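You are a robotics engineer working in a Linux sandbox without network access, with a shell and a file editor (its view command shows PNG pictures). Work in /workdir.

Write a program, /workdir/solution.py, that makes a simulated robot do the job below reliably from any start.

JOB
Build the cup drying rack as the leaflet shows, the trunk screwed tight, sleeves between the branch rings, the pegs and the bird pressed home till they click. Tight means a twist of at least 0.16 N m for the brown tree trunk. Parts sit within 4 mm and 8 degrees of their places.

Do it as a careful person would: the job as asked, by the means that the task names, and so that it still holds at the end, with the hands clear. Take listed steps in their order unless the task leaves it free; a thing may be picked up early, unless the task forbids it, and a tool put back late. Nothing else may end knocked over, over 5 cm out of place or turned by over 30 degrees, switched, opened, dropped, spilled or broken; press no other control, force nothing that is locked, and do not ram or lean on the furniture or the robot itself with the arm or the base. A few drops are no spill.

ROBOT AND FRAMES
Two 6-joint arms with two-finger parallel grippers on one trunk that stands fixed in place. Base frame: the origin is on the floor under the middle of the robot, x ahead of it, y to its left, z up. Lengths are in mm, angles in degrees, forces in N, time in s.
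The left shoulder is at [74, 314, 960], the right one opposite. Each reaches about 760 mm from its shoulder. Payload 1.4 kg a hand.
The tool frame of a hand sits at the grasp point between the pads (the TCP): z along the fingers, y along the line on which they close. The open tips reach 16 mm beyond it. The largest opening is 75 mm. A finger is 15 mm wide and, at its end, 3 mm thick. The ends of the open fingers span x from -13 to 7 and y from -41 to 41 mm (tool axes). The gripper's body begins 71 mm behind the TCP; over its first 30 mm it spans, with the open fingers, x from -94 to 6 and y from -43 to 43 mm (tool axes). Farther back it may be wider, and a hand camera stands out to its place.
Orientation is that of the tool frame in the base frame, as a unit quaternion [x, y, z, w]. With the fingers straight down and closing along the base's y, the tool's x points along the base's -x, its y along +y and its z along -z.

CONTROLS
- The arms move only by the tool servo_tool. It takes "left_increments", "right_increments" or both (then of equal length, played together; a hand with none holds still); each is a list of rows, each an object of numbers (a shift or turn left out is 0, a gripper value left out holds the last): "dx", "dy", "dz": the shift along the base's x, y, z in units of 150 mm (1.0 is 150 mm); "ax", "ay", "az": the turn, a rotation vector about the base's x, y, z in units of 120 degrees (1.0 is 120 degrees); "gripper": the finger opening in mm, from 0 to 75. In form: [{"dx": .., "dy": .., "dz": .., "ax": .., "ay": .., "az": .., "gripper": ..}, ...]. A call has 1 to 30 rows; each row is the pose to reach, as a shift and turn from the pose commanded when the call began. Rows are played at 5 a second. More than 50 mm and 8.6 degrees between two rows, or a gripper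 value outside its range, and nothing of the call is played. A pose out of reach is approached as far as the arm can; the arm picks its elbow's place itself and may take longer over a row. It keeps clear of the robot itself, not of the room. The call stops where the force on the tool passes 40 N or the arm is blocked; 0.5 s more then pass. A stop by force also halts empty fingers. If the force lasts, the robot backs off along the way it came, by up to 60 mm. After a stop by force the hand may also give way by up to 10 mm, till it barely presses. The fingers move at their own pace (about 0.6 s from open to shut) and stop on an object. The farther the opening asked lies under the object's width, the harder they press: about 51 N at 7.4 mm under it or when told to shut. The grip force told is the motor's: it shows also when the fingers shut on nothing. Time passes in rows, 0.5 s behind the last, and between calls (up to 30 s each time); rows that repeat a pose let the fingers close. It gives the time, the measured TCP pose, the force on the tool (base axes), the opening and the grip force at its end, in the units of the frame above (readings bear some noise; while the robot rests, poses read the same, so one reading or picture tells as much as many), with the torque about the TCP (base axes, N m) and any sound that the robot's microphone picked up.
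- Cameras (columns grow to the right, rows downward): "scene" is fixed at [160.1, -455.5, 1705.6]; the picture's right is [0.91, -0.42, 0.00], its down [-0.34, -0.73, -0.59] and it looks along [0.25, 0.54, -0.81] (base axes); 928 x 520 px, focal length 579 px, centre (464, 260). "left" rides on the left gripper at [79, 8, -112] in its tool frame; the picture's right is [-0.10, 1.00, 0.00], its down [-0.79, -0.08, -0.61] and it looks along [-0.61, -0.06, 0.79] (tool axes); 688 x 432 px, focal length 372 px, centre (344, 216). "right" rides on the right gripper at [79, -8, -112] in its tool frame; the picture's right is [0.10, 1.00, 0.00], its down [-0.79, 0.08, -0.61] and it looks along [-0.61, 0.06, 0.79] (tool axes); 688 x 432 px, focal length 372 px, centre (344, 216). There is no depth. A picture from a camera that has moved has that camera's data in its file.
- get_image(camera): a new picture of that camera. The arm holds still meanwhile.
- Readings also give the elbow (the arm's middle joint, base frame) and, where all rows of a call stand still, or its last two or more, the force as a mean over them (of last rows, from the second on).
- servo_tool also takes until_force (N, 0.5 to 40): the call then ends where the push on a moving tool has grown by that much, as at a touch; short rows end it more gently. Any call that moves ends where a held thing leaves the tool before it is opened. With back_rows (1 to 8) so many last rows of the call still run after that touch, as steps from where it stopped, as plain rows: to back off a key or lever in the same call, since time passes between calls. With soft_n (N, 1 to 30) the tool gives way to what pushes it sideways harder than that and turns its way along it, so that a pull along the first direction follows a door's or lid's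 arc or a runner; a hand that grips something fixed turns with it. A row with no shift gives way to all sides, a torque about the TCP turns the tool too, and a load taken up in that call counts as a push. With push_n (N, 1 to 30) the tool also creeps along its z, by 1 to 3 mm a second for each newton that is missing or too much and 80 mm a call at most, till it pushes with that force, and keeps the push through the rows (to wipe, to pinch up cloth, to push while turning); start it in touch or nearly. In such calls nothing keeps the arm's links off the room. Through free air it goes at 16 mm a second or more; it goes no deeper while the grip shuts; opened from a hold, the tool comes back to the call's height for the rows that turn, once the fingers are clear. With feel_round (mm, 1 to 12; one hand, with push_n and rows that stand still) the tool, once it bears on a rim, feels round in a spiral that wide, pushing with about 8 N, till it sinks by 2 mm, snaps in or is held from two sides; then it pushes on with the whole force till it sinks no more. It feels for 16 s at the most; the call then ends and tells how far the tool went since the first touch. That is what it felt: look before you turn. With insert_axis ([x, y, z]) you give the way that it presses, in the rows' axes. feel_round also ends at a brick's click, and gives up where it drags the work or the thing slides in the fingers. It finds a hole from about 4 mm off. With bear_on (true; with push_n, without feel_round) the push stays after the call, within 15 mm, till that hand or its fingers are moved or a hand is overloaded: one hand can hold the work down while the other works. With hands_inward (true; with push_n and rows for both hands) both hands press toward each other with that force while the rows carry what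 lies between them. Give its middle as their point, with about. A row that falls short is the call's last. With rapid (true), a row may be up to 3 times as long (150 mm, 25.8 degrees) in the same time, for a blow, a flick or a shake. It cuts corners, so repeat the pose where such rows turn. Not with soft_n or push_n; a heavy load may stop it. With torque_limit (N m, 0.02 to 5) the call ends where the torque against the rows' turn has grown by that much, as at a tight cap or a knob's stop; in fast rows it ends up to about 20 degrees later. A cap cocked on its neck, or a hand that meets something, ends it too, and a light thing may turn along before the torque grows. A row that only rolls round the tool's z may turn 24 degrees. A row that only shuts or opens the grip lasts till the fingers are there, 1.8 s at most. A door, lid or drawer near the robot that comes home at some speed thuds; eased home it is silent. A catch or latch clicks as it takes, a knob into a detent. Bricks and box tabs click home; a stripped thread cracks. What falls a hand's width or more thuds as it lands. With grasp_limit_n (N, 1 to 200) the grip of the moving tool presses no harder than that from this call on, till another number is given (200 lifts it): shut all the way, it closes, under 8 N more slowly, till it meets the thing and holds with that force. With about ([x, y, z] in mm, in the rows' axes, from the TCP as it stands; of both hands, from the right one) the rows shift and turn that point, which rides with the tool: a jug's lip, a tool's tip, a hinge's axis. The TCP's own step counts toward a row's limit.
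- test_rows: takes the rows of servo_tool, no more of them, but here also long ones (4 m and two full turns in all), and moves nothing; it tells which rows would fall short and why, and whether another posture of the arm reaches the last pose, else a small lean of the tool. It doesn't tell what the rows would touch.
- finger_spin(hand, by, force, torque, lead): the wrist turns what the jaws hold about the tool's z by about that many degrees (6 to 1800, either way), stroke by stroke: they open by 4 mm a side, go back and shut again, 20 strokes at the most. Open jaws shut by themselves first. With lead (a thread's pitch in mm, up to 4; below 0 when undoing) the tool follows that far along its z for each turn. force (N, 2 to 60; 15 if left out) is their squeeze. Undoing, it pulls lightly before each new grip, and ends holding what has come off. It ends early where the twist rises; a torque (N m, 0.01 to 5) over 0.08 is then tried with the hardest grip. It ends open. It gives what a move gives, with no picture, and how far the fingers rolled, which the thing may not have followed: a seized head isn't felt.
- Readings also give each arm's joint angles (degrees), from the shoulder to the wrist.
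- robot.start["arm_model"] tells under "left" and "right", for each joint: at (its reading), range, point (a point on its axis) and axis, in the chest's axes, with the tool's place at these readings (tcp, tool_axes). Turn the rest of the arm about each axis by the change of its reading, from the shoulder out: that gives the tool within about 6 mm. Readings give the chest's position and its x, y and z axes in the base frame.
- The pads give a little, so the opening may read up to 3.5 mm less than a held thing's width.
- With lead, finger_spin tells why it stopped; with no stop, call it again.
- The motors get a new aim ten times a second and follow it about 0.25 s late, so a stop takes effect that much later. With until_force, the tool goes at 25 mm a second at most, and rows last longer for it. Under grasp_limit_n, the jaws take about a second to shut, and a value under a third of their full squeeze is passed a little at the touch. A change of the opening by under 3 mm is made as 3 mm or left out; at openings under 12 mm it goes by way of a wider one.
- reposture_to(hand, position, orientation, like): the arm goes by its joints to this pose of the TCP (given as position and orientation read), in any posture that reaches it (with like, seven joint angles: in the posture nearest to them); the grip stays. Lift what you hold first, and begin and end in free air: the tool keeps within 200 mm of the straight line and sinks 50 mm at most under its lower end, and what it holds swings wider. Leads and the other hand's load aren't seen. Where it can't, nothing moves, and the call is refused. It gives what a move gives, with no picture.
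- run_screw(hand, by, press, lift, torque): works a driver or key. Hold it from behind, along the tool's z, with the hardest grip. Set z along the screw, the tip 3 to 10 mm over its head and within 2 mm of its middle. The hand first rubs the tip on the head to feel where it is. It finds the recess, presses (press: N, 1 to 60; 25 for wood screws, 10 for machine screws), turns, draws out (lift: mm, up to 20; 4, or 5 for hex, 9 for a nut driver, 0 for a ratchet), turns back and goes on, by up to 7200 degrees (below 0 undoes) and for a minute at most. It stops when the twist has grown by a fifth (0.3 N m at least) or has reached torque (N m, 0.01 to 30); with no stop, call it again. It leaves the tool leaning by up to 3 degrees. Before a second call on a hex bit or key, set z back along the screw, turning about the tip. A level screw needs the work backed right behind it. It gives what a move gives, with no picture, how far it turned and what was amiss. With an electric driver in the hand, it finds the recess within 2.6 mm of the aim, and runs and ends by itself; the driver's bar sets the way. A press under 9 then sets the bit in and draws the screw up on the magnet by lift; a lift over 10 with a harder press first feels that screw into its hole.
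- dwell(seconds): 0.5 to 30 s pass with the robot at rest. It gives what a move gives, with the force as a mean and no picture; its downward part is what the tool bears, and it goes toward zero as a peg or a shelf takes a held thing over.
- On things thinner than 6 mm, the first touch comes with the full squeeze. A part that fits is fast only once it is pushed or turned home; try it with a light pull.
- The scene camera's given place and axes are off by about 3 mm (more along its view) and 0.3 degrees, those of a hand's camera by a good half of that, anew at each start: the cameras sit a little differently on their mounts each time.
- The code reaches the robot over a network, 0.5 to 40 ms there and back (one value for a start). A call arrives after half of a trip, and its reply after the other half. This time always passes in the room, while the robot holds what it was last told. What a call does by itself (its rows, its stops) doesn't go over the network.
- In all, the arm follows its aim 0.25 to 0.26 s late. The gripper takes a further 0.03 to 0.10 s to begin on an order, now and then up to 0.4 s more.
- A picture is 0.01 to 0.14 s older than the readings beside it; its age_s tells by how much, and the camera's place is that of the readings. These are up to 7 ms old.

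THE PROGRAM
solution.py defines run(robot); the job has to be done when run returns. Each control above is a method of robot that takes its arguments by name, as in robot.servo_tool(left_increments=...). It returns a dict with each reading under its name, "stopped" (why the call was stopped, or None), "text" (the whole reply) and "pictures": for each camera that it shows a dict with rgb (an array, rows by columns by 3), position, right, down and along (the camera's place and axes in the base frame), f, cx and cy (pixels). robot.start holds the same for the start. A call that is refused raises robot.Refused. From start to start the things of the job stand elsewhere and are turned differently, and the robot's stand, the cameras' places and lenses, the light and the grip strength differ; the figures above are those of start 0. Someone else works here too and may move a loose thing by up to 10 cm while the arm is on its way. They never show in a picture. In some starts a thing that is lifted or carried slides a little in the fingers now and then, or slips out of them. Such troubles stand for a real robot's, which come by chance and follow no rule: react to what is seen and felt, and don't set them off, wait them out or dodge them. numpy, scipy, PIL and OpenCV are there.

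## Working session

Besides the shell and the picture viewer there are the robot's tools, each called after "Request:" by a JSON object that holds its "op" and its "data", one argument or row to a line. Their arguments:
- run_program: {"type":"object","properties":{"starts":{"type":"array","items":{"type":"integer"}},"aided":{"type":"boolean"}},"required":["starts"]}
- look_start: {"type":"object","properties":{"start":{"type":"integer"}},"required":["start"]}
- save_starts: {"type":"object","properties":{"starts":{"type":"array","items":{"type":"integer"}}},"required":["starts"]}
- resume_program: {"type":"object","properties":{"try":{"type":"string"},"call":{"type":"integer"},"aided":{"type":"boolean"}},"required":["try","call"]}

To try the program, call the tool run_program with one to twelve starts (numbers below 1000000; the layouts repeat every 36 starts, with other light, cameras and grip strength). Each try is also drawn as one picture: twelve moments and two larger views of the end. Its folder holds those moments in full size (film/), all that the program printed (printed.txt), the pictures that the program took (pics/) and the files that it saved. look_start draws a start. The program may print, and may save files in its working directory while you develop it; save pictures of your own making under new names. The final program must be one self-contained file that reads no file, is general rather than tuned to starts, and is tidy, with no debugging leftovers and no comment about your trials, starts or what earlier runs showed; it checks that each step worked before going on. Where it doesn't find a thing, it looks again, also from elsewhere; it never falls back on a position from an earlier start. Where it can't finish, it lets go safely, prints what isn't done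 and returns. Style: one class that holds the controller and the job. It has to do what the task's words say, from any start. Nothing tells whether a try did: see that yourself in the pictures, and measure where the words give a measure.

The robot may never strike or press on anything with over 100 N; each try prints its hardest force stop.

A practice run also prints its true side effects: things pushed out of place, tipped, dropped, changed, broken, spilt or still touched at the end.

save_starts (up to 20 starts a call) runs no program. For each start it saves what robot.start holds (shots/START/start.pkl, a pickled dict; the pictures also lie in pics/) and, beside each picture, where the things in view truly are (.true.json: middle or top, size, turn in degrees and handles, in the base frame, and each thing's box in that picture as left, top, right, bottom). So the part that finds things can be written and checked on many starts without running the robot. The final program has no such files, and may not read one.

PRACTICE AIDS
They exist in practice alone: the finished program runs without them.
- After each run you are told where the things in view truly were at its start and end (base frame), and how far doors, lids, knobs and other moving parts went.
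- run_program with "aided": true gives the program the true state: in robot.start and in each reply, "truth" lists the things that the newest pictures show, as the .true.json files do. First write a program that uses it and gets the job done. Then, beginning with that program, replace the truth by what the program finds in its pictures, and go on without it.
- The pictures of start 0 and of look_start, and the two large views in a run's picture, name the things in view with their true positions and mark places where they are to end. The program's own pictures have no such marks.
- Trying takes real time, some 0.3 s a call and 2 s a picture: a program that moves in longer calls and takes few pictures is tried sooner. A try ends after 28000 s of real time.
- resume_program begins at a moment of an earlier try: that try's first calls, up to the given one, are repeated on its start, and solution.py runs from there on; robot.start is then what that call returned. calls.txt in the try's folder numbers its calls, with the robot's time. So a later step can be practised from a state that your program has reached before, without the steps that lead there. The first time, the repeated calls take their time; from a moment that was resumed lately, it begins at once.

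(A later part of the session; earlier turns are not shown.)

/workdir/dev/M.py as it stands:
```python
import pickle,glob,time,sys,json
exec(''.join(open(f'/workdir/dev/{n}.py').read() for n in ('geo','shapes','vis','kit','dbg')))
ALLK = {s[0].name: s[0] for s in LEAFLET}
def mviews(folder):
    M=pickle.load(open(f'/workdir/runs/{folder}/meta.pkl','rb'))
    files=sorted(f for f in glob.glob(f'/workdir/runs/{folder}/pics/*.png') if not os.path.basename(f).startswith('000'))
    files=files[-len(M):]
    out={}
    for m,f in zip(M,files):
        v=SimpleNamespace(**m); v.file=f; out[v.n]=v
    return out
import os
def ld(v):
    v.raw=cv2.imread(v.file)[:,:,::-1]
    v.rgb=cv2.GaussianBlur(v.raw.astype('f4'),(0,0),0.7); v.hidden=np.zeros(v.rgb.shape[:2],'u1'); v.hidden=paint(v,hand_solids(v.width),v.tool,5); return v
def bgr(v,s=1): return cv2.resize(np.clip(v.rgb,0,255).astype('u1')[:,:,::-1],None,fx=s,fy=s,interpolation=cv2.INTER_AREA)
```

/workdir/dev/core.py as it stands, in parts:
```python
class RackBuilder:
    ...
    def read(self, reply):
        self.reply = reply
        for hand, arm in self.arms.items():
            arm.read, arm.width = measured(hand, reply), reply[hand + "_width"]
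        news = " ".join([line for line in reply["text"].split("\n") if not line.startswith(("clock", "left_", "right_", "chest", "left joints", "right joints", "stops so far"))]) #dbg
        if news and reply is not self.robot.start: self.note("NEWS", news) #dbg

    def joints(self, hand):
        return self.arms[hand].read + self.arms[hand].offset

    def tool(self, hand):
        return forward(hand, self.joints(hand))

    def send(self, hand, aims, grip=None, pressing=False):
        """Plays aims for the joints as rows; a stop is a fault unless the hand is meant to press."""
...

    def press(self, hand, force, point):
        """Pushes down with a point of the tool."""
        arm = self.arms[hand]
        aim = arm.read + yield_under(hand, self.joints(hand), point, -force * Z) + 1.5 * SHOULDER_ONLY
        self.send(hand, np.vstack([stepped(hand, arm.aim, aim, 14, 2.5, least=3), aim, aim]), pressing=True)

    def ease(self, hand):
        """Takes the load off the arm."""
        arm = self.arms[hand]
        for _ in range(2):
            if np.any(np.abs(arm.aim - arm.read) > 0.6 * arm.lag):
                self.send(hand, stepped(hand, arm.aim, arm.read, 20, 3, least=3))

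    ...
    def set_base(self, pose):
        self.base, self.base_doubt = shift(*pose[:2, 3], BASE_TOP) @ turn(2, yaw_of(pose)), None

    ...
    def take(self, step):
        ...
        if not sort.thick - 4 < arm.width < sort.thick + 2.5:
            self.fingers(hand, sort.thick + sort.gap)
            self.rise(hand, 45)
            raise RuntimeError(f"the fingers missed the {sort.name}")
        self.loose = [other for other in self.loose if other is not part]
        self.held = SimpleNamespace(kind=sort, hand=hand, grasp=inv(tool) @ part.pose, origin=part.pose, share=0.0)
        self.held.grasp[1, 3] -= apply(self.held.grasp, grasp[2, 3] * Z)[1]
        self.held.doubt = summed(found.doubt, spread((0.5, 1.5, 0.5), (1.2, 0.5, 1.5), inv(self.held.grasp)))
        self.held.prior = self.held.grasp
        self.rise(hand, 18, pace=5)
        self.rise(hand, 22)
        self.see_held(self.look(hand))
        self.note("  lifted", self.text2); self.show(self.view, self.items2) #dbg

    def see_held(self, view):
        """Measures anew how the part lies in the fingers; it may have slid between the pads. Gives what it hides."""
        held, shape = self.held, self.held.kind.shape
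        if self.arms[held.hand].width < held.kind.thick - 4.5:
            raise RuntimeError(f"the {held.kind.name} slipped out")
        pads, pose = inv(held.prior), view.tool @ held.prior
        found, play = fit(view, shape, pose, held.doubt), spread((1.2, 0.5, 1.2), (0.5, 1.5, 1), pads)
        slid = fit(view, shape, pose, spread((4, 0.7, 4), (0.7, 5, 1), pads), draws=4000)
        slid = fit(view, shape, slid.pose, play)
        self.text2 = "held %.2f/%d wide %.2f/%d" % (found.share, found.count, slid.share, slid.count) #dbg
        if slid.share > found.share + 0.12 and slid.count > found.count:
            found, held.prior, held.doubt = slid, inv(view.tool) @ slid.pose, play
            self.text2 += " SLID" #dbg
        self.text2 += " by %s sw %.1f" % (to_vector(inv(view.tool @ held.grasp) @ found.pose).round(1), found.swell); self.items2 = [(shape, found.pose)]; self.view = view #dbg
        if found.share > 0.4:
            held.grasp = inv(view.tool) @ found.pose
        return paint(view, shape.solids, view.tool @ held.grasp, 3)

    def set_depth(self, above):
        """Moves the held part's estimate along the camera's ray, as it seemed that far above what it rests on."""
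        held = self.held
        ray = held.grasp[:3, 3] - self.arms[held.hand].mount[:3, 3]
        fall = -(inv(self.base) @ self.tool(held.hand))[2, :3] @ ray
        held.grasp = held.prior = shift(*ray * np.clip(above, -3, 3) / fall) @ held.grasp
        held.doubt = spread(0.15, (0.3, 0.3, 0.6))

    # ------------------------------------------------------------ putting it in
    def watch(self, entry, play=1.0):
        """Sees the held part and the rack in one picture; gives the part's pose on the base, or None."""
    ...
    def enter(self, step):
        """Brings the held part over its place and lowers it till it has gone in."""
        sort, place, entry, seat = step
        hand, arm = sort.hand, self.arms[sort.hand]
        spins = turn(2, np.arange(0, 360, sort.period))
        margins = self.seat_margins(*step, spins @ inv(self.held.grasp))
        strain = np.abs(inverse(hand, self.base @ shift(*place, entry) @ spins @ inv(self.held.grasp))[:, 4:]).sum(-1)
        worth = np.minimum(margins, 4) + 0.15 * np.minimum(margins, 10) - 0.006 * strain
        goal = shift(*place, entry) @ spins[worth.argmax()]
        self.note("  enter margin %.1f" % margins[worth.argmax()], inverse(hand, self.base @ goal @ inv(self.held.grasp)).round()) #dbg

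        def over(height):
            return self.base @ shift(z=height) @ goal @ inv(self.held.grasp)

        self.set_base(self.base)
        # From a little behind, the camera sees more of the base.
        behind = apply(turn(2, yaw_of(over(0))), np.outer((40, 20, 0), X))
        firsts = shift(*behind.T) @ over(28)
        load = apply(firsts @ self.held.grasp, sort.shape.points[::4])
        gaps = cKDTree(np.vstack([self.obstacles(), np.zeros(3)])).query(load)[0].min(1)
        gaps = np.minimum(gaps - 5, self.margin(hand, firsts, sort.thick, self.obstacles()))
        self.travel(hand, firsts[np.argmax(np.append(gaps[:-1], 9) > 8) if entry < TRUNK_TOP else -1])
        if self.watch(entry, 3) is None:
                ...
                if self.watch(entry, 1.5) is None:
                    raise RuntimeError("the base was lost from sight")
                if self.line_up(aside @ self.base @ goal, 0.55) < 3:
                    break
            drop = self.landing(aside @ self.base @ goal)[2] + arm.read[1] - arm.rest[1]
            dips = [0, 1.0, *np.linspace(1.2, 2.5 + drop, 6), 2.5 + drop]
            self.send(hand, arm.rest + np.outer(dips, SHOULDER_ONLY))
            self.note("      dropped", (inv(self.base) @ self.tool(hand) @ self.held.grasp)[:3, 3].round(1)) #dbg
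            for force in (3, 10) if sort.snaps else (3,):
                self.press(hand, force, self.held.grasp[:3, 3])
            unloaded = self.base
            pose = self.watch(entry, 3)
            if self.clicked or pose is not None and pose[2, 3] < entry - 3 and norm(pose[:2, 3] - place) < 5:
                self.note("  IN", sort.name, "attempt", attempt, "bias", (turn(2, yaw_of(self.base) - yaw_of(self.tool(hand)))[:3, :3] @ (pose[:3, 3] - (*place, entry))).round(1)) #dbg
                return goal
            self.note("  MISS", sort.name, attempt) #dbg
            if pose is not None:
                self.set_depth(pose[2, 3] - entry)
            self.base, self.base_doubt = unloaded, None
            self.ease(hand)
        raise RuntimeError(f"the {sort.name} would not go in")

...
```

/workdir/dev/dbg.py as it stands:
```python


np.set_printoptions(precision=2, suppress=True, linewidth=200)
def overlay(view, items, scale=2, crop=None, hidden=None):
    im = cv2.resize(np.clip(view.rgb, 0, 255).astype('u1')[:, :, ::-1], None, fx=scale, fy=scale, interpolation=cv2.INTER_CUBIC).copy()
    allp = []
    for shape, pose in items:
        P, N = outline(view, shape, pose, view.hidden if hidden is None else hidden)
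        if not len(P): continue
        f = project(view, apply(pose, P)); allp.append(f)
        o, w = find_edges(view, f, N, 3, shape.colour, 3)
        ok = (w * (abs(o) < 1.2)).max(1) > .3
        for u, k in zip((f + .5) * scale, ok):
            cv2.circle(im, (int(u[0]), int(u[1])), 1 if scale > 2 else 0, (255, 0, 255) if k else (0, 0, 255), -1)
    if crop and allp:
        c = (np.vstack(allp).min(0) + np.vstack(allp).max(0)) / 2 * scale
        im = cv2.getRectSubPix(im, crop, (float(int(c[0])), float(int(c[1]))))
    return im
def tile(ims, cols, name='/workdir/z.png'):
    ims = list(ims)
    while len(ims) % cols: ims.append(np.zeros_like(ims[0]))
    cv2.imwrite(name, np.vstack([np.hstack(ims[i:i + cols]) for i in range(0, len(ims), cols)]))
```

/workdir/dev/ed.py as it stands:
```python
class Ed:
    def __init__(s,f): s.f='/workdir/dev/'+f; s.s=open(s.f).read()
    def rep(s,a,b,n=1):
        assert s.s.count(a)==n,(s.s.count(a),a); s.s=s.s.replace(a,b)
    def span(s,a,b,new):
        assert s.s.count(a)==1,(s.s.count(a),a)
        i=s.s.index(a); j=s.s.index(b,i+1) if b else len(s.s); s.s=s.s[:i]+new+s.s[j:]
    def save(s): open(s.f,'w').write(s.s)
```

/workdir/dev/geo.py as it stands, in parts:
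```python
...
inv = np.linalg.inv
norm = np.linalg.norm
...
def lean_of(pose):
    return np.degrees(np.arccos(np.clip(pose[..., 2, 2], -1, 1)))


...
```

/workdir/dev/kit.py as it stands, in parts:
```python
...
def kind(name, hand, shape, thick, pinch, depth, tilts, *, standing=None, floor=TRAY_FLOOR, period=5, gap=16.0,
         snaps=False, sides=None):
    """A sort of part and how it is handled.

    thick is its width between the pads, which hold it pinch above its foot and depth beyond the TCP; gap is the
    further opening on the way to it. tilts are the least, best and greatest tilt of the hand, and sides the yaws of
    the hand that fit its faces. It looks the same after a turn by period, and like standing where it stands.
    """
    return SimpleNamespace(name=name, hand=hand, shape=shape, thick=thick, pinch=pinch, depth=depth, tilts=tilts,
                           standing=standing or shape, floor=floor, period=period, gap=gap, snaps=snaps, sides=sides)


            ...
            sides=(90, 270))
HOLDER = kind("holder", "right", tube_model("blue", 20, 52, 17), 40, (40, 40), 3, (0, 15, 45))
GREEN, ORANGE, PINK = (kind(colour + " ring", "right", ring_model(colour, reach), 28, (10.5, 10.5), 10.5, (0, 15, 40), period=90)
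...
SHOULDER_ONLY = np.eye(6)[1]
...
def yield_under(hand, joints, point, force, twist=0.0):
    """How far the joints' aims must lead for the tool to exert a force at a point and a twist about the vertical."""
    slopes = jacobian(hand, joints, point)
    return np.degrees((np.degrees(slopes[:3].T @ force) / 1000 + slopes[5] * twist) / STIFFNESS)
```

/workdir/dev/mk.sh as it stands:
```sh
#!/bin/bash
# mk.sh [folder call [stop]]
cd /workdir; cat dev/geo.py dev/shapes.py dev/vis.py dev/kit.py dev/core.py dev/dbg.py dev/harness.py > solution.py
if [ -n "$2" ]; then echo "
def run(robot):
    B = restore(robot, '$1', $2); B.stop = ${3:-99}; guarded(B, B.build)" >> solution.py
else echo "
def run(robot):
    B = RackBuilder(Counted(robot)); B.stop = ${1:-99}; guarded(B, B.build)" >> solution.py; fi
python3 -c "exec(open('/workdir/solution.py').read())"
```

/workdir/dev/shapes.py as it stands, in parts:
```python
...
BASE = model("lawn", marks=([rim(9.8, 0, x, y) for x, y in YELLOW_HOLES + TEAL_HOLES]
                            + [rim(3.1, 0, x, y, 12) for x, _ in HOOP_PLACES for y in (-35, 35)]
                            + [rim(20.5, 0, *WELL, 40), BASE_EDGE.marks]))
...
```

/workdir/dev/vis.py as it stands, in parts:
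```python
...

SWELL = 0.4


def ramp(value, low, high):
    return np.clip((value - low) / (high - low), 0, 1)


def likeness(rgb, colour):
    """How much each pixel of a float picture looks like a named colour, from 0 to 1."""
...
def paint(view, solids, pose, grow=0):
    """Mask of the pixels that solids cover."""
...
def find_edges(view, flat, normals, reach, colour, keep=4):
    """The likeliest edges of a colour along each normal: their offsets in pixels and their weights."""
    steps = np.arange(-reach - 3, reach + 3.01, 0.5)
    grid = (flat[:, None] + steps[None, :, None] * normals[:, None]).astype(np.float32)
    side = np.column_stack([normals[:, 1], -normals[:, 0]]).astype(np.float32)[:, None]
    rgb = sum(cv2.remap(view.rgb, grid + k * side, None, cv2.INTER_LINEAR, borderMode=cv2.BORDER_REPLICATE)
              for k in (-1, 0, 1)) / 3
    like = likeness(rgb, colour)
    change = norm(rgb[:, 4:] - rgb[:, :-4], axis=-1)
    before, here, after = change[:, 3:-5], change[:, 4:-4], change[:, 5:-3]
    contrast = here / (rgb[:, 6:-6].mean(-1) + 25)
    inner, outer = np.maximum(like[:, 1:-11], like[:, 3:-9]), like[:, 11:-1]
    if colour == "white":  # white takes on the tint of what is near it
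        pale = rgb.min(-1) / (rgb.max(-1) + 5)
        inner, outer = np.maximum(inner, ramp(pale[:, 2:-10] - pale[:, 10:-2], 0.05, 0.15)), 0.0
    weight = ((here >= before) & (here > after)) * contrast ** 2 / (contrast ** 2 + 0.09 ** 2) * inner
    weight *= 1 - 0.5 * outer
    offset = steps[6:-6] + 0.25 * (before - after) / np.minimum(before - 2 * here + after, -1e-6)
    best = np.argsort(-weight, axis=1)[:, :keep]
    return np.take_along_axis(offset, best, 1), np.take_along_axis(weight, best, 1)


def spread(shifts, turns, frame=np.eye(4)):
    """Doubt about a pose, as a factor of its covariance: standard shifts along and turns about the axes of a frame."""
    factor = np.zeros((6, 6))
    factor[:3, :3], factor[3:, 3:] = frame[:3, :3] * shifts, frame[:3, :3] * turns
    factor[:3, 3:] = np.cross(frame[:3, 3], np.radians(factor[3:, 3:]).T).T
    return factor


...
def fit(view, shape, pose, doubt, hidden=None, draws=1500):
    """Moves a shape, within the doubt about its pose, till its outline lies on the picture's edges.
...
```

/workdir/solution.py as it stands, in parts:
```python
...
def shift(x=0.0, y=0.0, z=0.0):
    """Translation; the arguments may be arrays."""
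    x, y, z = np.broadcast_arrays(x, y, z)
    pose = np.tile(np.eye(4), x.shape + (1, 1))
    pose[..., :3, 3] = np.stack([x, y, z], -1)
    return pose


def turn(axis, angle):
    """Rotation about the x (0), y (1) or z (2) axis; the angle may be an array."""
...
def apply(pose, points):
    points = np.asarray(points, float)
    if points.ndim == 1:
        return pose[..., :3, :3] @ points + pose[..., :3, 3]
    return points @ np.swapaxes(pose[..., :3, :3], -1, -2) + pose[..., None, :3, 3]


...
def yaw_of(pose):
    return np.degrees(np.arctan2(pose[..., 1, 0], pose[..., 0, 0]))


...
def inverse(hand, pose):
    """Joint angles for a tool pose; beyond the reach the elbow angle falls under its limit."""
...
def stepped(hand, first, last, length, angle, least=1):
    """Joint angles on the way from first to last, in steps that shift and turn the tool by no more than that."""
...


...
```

View /workdir/z.png

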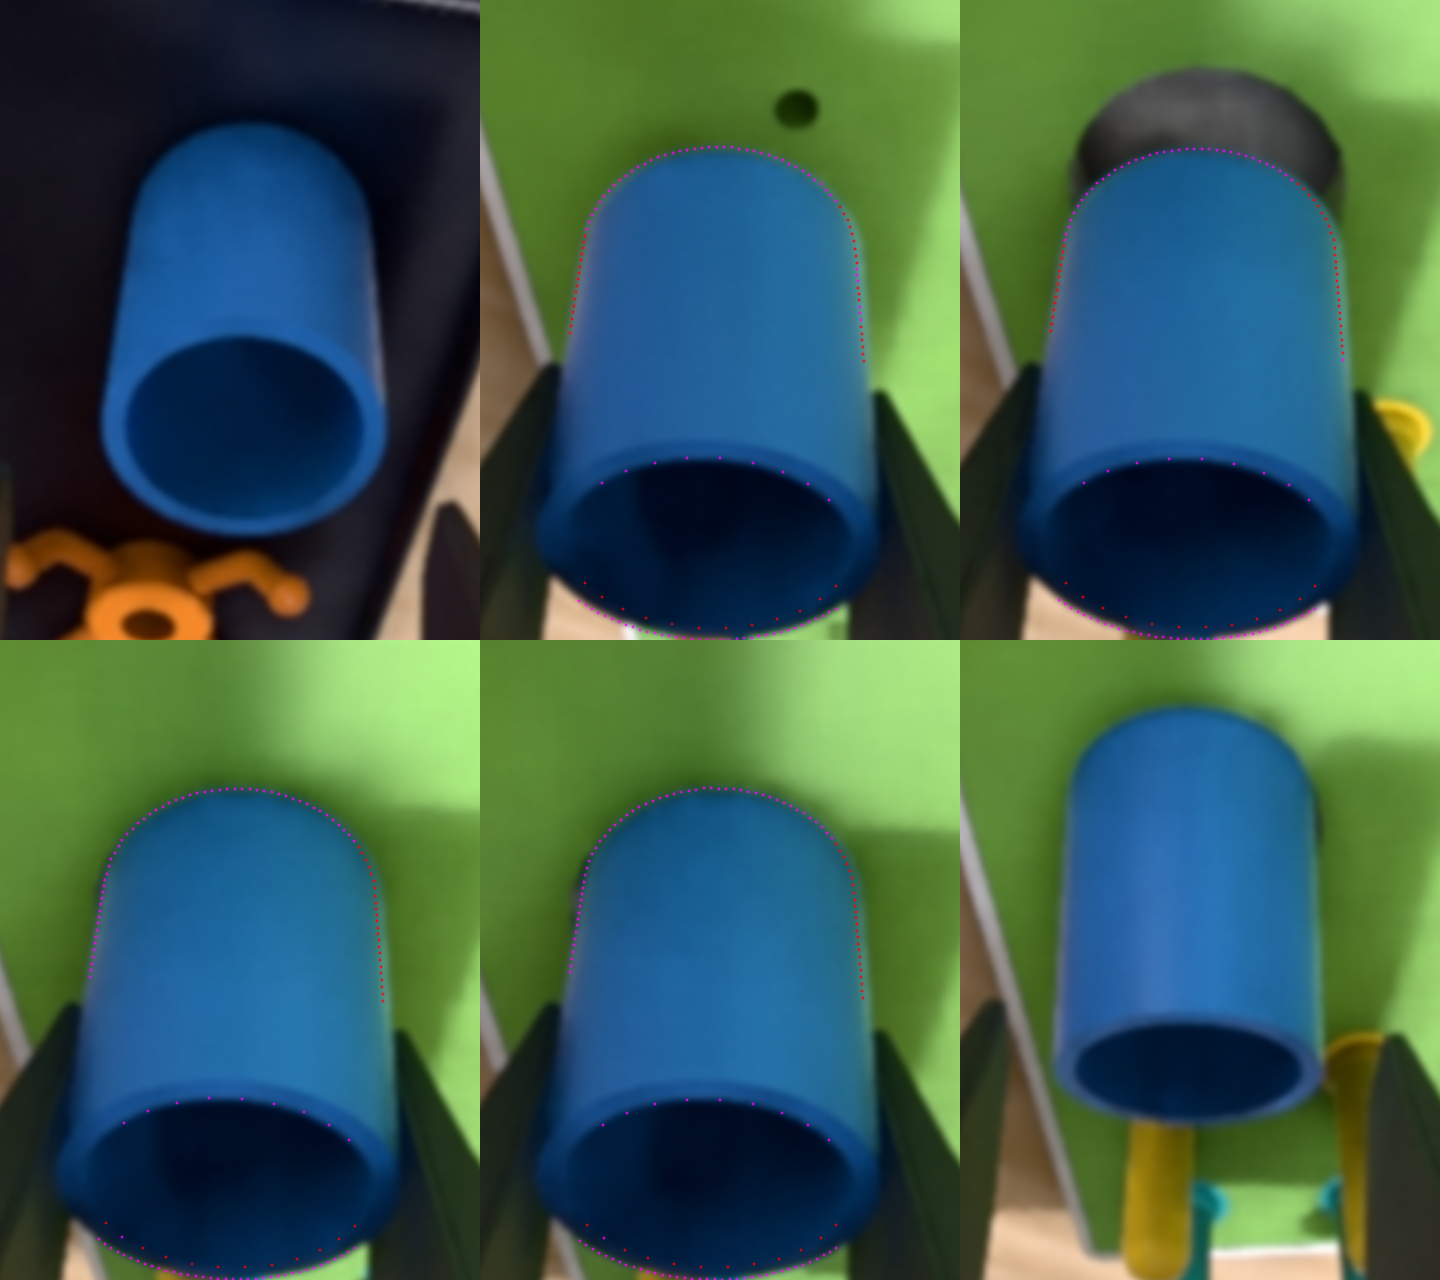

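```bash
cd /workdir; python3 - <<'EOF'
exec(open('/workdir/dev/ed.py').read())
e=Ed('vis.py')
e.span('''    steps = np.arange(-reach - 3''','''def spread(''','''    steps = np.arange(-reach - 6, reach + 3.01, 0.5)
    grid = (flat[:, None] + steps[None, :, None] * normals[:, None]).astype(np.float32)
    side = np.column_stack([normals[:, 1], -normals[:, 0]]).astype(np.float32)[:, None]
    rgb = sum(cv2.remap(view.rgb, grid + k * side, None, cv2.INTER_LINEAR, borderMode=cv2.BORDER_REPLICATE)
              for k in (-1, 0, 1)) / 3

    def at(values, distance):
        """Values that many pixels outside each candidate edge."""
        return np.roll(values, -int(2 * distance), axis=1)[:, 12:-6]

    before, here, after = (norm(at(rgb, k + 1) - at(rgb, k - 1), axis=-1) for k in (-0.5, 0, 0.5))
    like, contrast = likeness(rgb, colour), here / (at(rgb, 0).mean(-1) + 25)
    # Towards its outline a glossy part takes on the tint of what is near it.
    inner, outer = np.max([at(like, -1.5), at(like, -2.5), DEEP[0] * at(like, -4), DEEP[1] * at(like, -6)], axis=0), at(like, 2.5)
    if colour == "white":
        pale = rgb.min(-1) / (rgb.max(-1) + 5)
        inner, outer = np.maximum(inner, ramp(at(pale, -2) - at(pale, 2), 0.05, 0.15)), 0.0
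    weight = ((here >= before) & (here > after)) * contrast ** 2 / (contrast ** 2 + 0.09 ** 2) * inner * (1 - 0.5 * outer)
    offset = steps[12:-6] + 0.25 * (before - after) / np.minimum(before - 2 * here + after, -1e-6)
    best = np.argsort(-weight, axis=1)[:, :keep]
    return np.take_along_axis(offset, best, 1), np.take_along_axis(weight, best, 1)


''')
e.rep("SWELL = 0.4\n","SWELL = 0.4\nDEEP = [0.8, 0.6]\n")
e.save()
EOF
cat > dev/b1.py <<'EOF'
exec(open('/workdir/dev/M.py').read())
def basefit(v):
    hid=v.hidden.copy()
    for k,s in v.seated: hid|=paint(v,ALLK[k].standing.solids,v.base@s,5)
    if v.kind: hid|=paint(v,ALLK[v.kind].shape.solids,v.tool@v.grasp,5)
    f=fit(v,BASE,v.base,spread((3,3,2),.7,inv(v.base)@v.pose),hid,draws=3000); return fit(v,BASE,f.pose,spread(1.5,.4),hid)
sets={'034_start16':[422,427,457,483,504,511,531,607],'025_start16':[67,74],'026_start16':[179,243,255],'028_start16':[285,296]}
for folder,ns in sets.items():
    V=mviews(folder)
    for n in ns:
        v=ld(V[n]); out=[]
        for d in ((0,0),(.8,.6)):
            DEEP[:]=d; b=basefit(v)
            f=fit(v,ALLK[v.kind].shape,v.tool@v.grasp,spread((3,1,3),(.5,1,1),inv(v.grasp)),draws=3000); f=fit(v,ALLK[v.kind].shape,f.pose,spread((3,1,3),(.5,1,1),inv(v.grasp)))
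            P=inv(b.pose)@f.pose; out.append('b %.2f | %.2f/%d %s l%.1f sw %.1f'%(b.share,f.share,f.count,P[:3,3].round(1),lean_of(P),f.swell))
        print(n,v.kind,*out,sep='  ||  ')
EOF
python3 dev/b1.py
```

```text
422  ||  holder  ||  b 1.00 | 0.60/84 [ 19.2 -49.4  10. ] l1.2 sw 0.0  ||  b 1.00 | 0.80/111 [ 19.5 -49.6   9.8] l1.4 sw 0.2
427  ||  holder  ||  b 1.00 | 0.74/103 [ 14.2 -47.5  -2.4] l0.5 sw 0.2  ||  b 1.00 | 0.83/116 [ 14.2 -47.5  -2.4] l0.6 sw 0.2
457  ||  holder  ||  b 0.98 | 0.75/103 [ 13.3 -46.8  -2.9] l2.2 sw 0.1  ||  b 0.98 | 0.79/109 [ 13.4 -46.7  -2.9] l2.2 sw 0.1
483  ||  green ring  ||  b 0.97 | 0.78/197 [ 14.3  35.9 164.8] l2.0 sw -0.6  ||  b 0.97 | 0.84/213 [ 14.5  35.9 165. ] l1.6 sw -0.5
504  ||  sleeve  ||  b 1.00 | 0.92/67 [ 14.7  36.6 180.4] l1.5 sw -0.0  ||  b 1.00 | 0.99/72 [ 14.7  36.6 180.4] l1.5 sw -0.0
511  ||  sleeve  ||  b 1.00 | 0.90/66 [ 15.5  35.9 167.6] l0.3 sw 0.1  ||  b 1.00 | 0.96/70 [ 15.4  36.  167.7] l0.3 sw 0.1
531  ||  orange ring  ||  b 1.00 | 0.91/198 [ 15.2  36.  178.6] l0.2 sw -0.5  ||  b 1.00 | 0.91/198 [ 15.2  36.  178.6] l0.2 sw -0.6
607  ||  bird  ||  b 0.97 | 0.92/60 [ 13.5  37.  181.9] l0.9 sw -0.4  ||  b 0.97 | 0.92/60 [ 13.5  37.  181.9] l0.9 sw -0.4
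67  ||  trunk  ||  b 1.00 | 0.69/95 [16.3 36.3 23.9] l0.8 sw -0.1  ||  b 1.00 | 0.91/125 [15.7 36.2 26. ] l0.6 sw 0.2
74  ||  trunk  ||  b 1.00 | 0.64/87 [13.1 35.8  9.3] l1.0 sw 0.3  ||  b 1.00 | 0.96/133 [12.9 35.8  9.9] l0.7 sw 0.3
179  ||  yellow peg  ||  b 0.95 | 0.91/60 [ 71.9 -20.9   4.3] l0.7 sw 0.3  ||  b 0.95 | 0.91/59 [ 71.8 -20.9   4.3] l0.7 sw 0.3
243  ||  yellow peg  ||  b 0.96 | 0.96/65 [ 70.4 -22.5   1.9] l0.7 sw 0.3  ||  b 0.96 | 0.97/66 [ 70.4 -22.5   1.9] l0.7 sw 0.3
255  ||  yellow peg  ||  b 0.96 | 0.94/64 [ 68.7 -21.4   1.9] l1.0 sw 0.3  ||  b 0.96 | 0.94/64 [ 68.7 -21.4   1.9] l1.0 sw 0.3
285  ||  teal peg  ||  b 1.00 | 0.81/83 [110.7 -62.3  -2.8] l1.0 sw -0.2  ||  b 1.00 | 0.84/87 [110.7 -62.3  -3. ] l1.0 sw -0.2
296  ||  teal peg  ||  b 1.00 | 0.82/85 [113.4 -59.6  -3. ] l0.5 sw -0.2  ||  b 1.00 | 0.80/83 [113.4 -59.6  -3.1] l0.5 sw -0.2
```

```bash
cd /workdir; python3 - <<'EOF'
exec(open('/workdir/dev/ed.py').read())
e=Ed('vis.py'); e.rep("DEEP = [0.8, 0.6]\n",""); e.rep("DEEP[0] *","0.8 *"); e.rep("DEEP[1] *","0.6 *"); e.save()
e=Ed('core.py')
e.span('''    def press(''','''    def ease(''','''    def press(self, hand, force, point, drag=0.0):
        """Pushes down with a point of the tool, and drags it towards the camera's side."""
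        arm = self.arms[hand]
        push = apply(turn(2, yaw_of(self.tool(hand))), (drag, 0, -force))
        aim = arm.read + yield_under(hand, self.joints(hand), point, push) + 1.5 * SHOULDER_ONLY
        self.send(hand, np.vstack([stepped(hand, arm.aim, aim, 14, 2.5, least=3), aim, aim]), pressing=True)

''')
e.rep('''        self.held.prior = self.held.grasp
''','''        self.held.prior, self.held.bias = self.held.grasp, np.zeros(3)
''')
e.rep('''        if found.share > 0.4:
            held.grasp = inv(view.tool) @ found.pose
''','''        if found.share > 0.4:
            held.grasp = shift(*held.bias) @ inv(view.tool) @ found.pose
''')
e.rep('''        held.grasp = held.prior = shift(*ray * np.clip(above, -3, 3) / fall) @ held.grasp
        held.doubt = spread(0.15, (0.3, 0.3, 0.6))
''','''        change = ray * np.clip(above, -4, 4) / fall
        held.grasp, held.bias = shift(*change) @ held.grasp, held.bias + change
''')
e.span('''        goal = shift(*place, entry) @ spins[worth.argmax()]''','''        self.set_base(self.base)''','''        spin = spins[worth.argmax()]
        back = turn(2, yaw_of(spin @ inv(self.held.grasp)))
        goal = shift(*place, entry) @ back @ shift(-sort.slant / 2) @ turn(1, sort.slant) @ inv(back) @ spin
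        self.note("  enter margin %.1f" % margins[worth.argmax()], inverse(hand, self.base @ goal @ inv(self.held.grasp)).round()) #dbg

        def over(height):
            return self.base @ shift(z=height) @ goal @ inv(self.held.grasp)

''')
e.span('''            for force in (3, 10) if sort.snaps''','''                self.note("  IN"''','''            foot, unloaded = self.held.grasp[:3, 3], self.base
            self.press(hand, 3, foot, drag=3 if sort.slant else 0)
            if sort.slant: self.note("      dragged", (inv(self.base) @ self.tool(hand) @ self.held.grasp)[:3, 3].round(1)) #dbg
            for force in (11, 16) if sort.snaps else (4, 6):
                self.press(hand, force, foot)
                pose = self.watch(entry, 3)
                if self.clicked or pose is None or not entry - 5.5 < pose[2, 3] < entry - 2:
                    break
            if self.clicked or pose is not None and pose[2, 3] < entry - 5.5 and norm(pose[:2, 3] - place) < 5:
''')
e.rep('''                return goal
''','''                return shift(*place, entry) @ spin
''')
e.save()
e=Ed('kit.py')
e.rep("snaps=False, sides=None):","snaps=False, sides=None, slant=0.0):"); e.rep("snaps=snaps, sides=sides)","snaps=snaps, sides=sides,\n                           slant=slant)")
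e.rep("3, (0, 15, 45))","3, (0, 12, 40), slant=5.0)")
e.save()
EOF
dev/mk.sh 029_start16 399 14; sed -i 's/B.stop = 14;/B.stop = 14; B.skip = (9,10,11,12);/' solution.py; tail -2 solution.py
```

```text
def run(robot):
    B = restore(robot, '029_start16', 399); B.stop = 14; B.skip = (9,10,11,12); guarded(B, B.build)
```

Request:
{"op": "resume_program", "data": {
  "try": "029_start16",
  "call": 399
}}

```text
start 16: the program ran to its end; ended at 842 s after 39 calls; force stops 0; side effects: none; picture: runs/035_start16/film.png
truly, at the start (base frame, mm): green rack base middle [416.0, -79.0, 763.0], turned -146.0 degrees; white plate hoop middle [351.0, 257.0, 784.0], turned -90.0 degrees; white plate hoop middle [350.0, 217.0, 784.0], turned -90.0 degrees; white plate hoop middle [350.0, 177.0, 784.0], turned -90.0 degrees; white plate hoop middle [350.0, 137.0, 784.0], turned -90.0 degrees; blue spoon holder middle [319.0, -300.0, 775.0], turned 90.0 degrees; large green branch ring middle [528.0, -326.0, 762.0], turned 171.0 degrees; brown trunk sleeve middle [366.0, -405.0, 759.0], turned 90.0 degrees; medium orange branch ring middle [412.0, -310.0, 762.0], turned 90.0 degrees; brown trunk sleeve middle [366.0, -460.0, 759.0], turned 90.0 degrees; small pink branch ring middle [436.0, -430.0, 762.0], turned 90.0 degrees; short yellow peg middle [471.0, 272.0, 780.0], turned 90.0 degrees; short yellow peg middle [470.0, 222.0, 780.0], turned 90.0 degrees; short yellow peg middle [470.0, 172.0, 780.0], turned 90.0 degrees; short yellow peg middle [470.0, 122.0, 780.0], turned 90.0 degrees; tall teal peg middle [521.0, 272.0, 803.0], turned 90.0 degrees
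truly, at the end (base frame, mm): green rack base middle [406.0, -79.0, 763.0], turned 35.0 degrees; white plate hoop middle [351.0, 259.0, 784.0], turned -90.0 degrees; white plate hoop middle [351.0, 219.0, 784.0], turned -90.0 degrees; white plate hoop middle [351.0, 179.0, 784.0], turned -90.0 degrees; white plate hoop middle [351.0, 139.0, 784.0], turned -90.0 degrees; blue spoon holder middle [445.0, -111.0, 779.0], turned 117.0 degrees; large green branch ring middle [528.0, -326.0, 762.0], turned 171.0 degrees; brown trunk sleeve middle [366.0, -405.0, 759.0], turned 90.0 degrees; medium orange branch ring middle [412.0, -310.0, 762.0], turned 90.0 degrees; brown trunk sleeve middle [366.0, -460.0, 759.0], turned 90.0 degrees; small pink branch ring middle [436.0, -430.0, 762.0], turned 90.0 degrees; short yellow peg middle [475.0, -55.0, 784.0], turned 50.0 degrees; short yellow peg middle [452.0, -22.0, 785.0], turned 30.0 degrees; short yellow peg middle [429.0, 10.0, 784.0], turned 63.0 degrees; short yellow peg middle [498.0, -88.0, 784.0], turned 71.0 degrees; tall teal peg middle [533.0, -64.0, 807.0], turned 55.0 degrees
seated 14 calls 438 real 53
```

```bash
cd /workdir; cut -c1-220 runs/035_start16/log.txt | tail -n +6 | head -40
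```

```text
 399 take holder [ 297. -309.  750.] worth 10.9 tilt 10 [ -2.  10. 140.  20.  -0.  -2.]
 402   seen 1.00/176 [-1.7  2.6  0.4 -0.1 -1.1 -0. ]
 405   grip 38.9 off [ 0.9  1.5 -0.3  0.1  0.4 -0.2] moved [0.1 0.  0.5]
 408   lifted held 0.77/106 wide 0.80/108 by [-0.6 -1.3 -0.2 -0.6  0.7  1. ] sw 0.1
 408   enter margin 17.6 [25. 35. 99. 31. -1. -2.]
 410     at [-20.  -49.1  27.5] lean 5.1 held 0.81/110 wide 0.81/109 by [ 0.3 -0.  -0.3 -0.1  0.1 -0.7] sw 0.1 base 0.96/101 by [-2.6  5.2  0.3  0.2 -0.2  0.4]
 414     at [ 22.  -53.1   9.5] lean 6.4 held 0.79/106 wide 0.80/107 by [ 0.3 -0.2 -0.1 -0.1 -0.1 -0. ] sw 0.0 base 1.00/57 by [-0.2  0.3  0.  -0.1  0.  -0.2]
 422       lined up in 8 [-0.8  1.   0. ] from 4.4 [[-0.1, 0.8, nan], [-0.0, 0.7, nan], [nan, 0.7, nan], [nan, 0.6, nan], [nan, 0.6, nan], [-0.2, 0.5, nan], [-0.1, 0.3, nan], [nan, 0.3, nan]]
 423     at [ 20.8 -50.1   9.1] lean 6.1 held 0.81/109 wide 0.78/107 by [-0.1 -0.   0.1  0.1  0.  -0.1] sw -0.0 base 1.00/62 by [-0.   0.1  0.1 -0.   0.   0. ]
 426       lined up in 3 [-0.5  0.4  0.1] from 1.3 [[nan, 0.3, nan], [nan, 0.2, nan], [nan, 0.2, nan]]
 427       dropped [ 14.9 -48.7  -4. ]
 428       dragged [ 12.2 -47.5  -6. ]
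 430     at [ 17.1 -48.7  -5. ] lean 5.0 held 0.73/98 wide 0.73/98 by [ 1.2 -0.1 -0.4 -0.3 -0.6  0.1] sw -0.4 base 1.00/62 by [-1.3  0.5 -1.1  0.   0.1 -0.2]
 432     at [ 15.8 -48.5 -12. ] lean 4.0 held 0.46/62 wide 0.52/67 by [-1.6  0.3  0.7  0.5  0.7 -0.2] sw 0.0 base 0.98/53 by [ 0.1  0.1  0.  -0.   0.   0.2]
 432   IN holder attempt 0 bias [ -1.8   0.3 -12. ]
 437   CHECK holder 0.71/137 [-0.3 -0.   3.4] lean 0.4 yaw -0.2 click False base 0.78/62 by [ 2.  -2.   1.6  0.1 -0.2 -0. ]
 437 CHECKPOINT end t=51
```

```bash
cd /workdir; ls; ls dev; wc -l dev/*.py; cat dev/mk.sh; cat dev/ex.sh; ls runs | tail -20
```

```text
dev
m1.png
m2.png
montage.py
pics
runs
shots
solution.py
start0
z.png
L.py
M.py
a1.py
a2.py
a3.py
b1.py
core.py
core0.py
dbg.py
e1.py
e10.py
e11.py
e12.py
e13.py
e14.py
e15.py
e16.py
e17.py
e18.py
e2.py
e20.py
e3.py
e4.py
e5.py
e6.py
e7.py
e8.py
e9.py
ed.py
ex.sh
f1.py
geo.py
harness.py
kit.py
lay.py
lib0.py
load.py
mk.sh
ml.py
mont.py
p1.py
res5.pkl
shapefit.py
shapes.py
t1.py
t2.py
t3.py
t4.py
t5.py
t6.py
t7.py
t8.py
t9.py
vis.py
x1.py
     7 dev/L.py
    16 dev/M.py
    17 dev/a1.py
    76 dev/a2.py
    36 dev/a3.py
    16 dev/b1.py
   759 dev/core.py
   174 dev/core0.py
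    22 dev/dbg.py
    17 dev/e1.py
    23 dev/e10.py
    14 dev/e11.py
    12 dev/e12.py
    15 dev/e13.py
    29 dev/e14.py
    36 dev/e15.py
    29 dev/e16.py
    29 dev/e17.py
    15 dev/e18.py
    47 dev/e2.py
    11 dev/e20.py
    15 dev/e3.py
    34 dev/e4.py
    20 dev/e5.py
    21 dev/e6.py
    20 dev/e7.py
    26 dev/e8.py
    20 dev/e9.py
     8 dev/ed.py
    11 dev/f1.py
   162 dev/geo.py
    39 dev/harness.py
    55 dev/kit.py
    13 dev/lay.py
    72 dev/lib0.py
     7 dev/load.py
     9 dev/ml.py
     9 dev/mont.py
    45 dev/p1.py
    41 dev/shapefit.py
   142 dev/shapes.py
    18 dev/t1.py
    12 dev/t2.py
     4 dev/t3.py
    14 dev/t4.py
    30 dev/t5.py
     4 dev/t6.py
    17 dev/t7.py
    19 dev/t8.py
    25 dev/t9.py
   250 dev/vis.py
    88 dev/x1.py
  2650 total
#!/bin/bash
# mk.sh [folder call [stop]]
cd /workdir; cat dev/geo.py dev/shapes.py dev/vis.py dev/kit.py dev/core.py dev/dbg.py dev/harness.py > solution.py
if [ -n "$2" ]; then echo "
def run(robot):
    B = restore(robot, '$1', $2); B.stop = ${3:-99}; guarded(B, B.build)" >> solution.py
else echo "
def run(robot):
    B = RackBuilder(Counted(robot)); B.stop = ${1:-99}; guarded(B, B.build)" >> solution.py; fi
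python3 -c "exec(open('/workdir/solution.py').read())"
#!/bin/bash
# ex.sh file folder call : experiment on a restored state
cd /workdir; cat dev/geo.py dev/shapes.py dev/vis.py dev/kit.py dev/core.py dev/dbg.py dev/harness.py $1 > solution.py
echo "
def run(robot):
    B = restore(robot, '$2', $3); guarded(B, lambda: exp(B))" >> solution.py
python3 -c "exec(open('/workdir/solution.py').read())"
022_start4
023_start4
024_start10
024_start11
024_start16
024_start17
024_start3
024_start33
025_start11
025_start16
026_start16
027_start16
028_start16
029_start16
030_start16
031_start16
032_start16
033_start16
034_start16
035_start16
```

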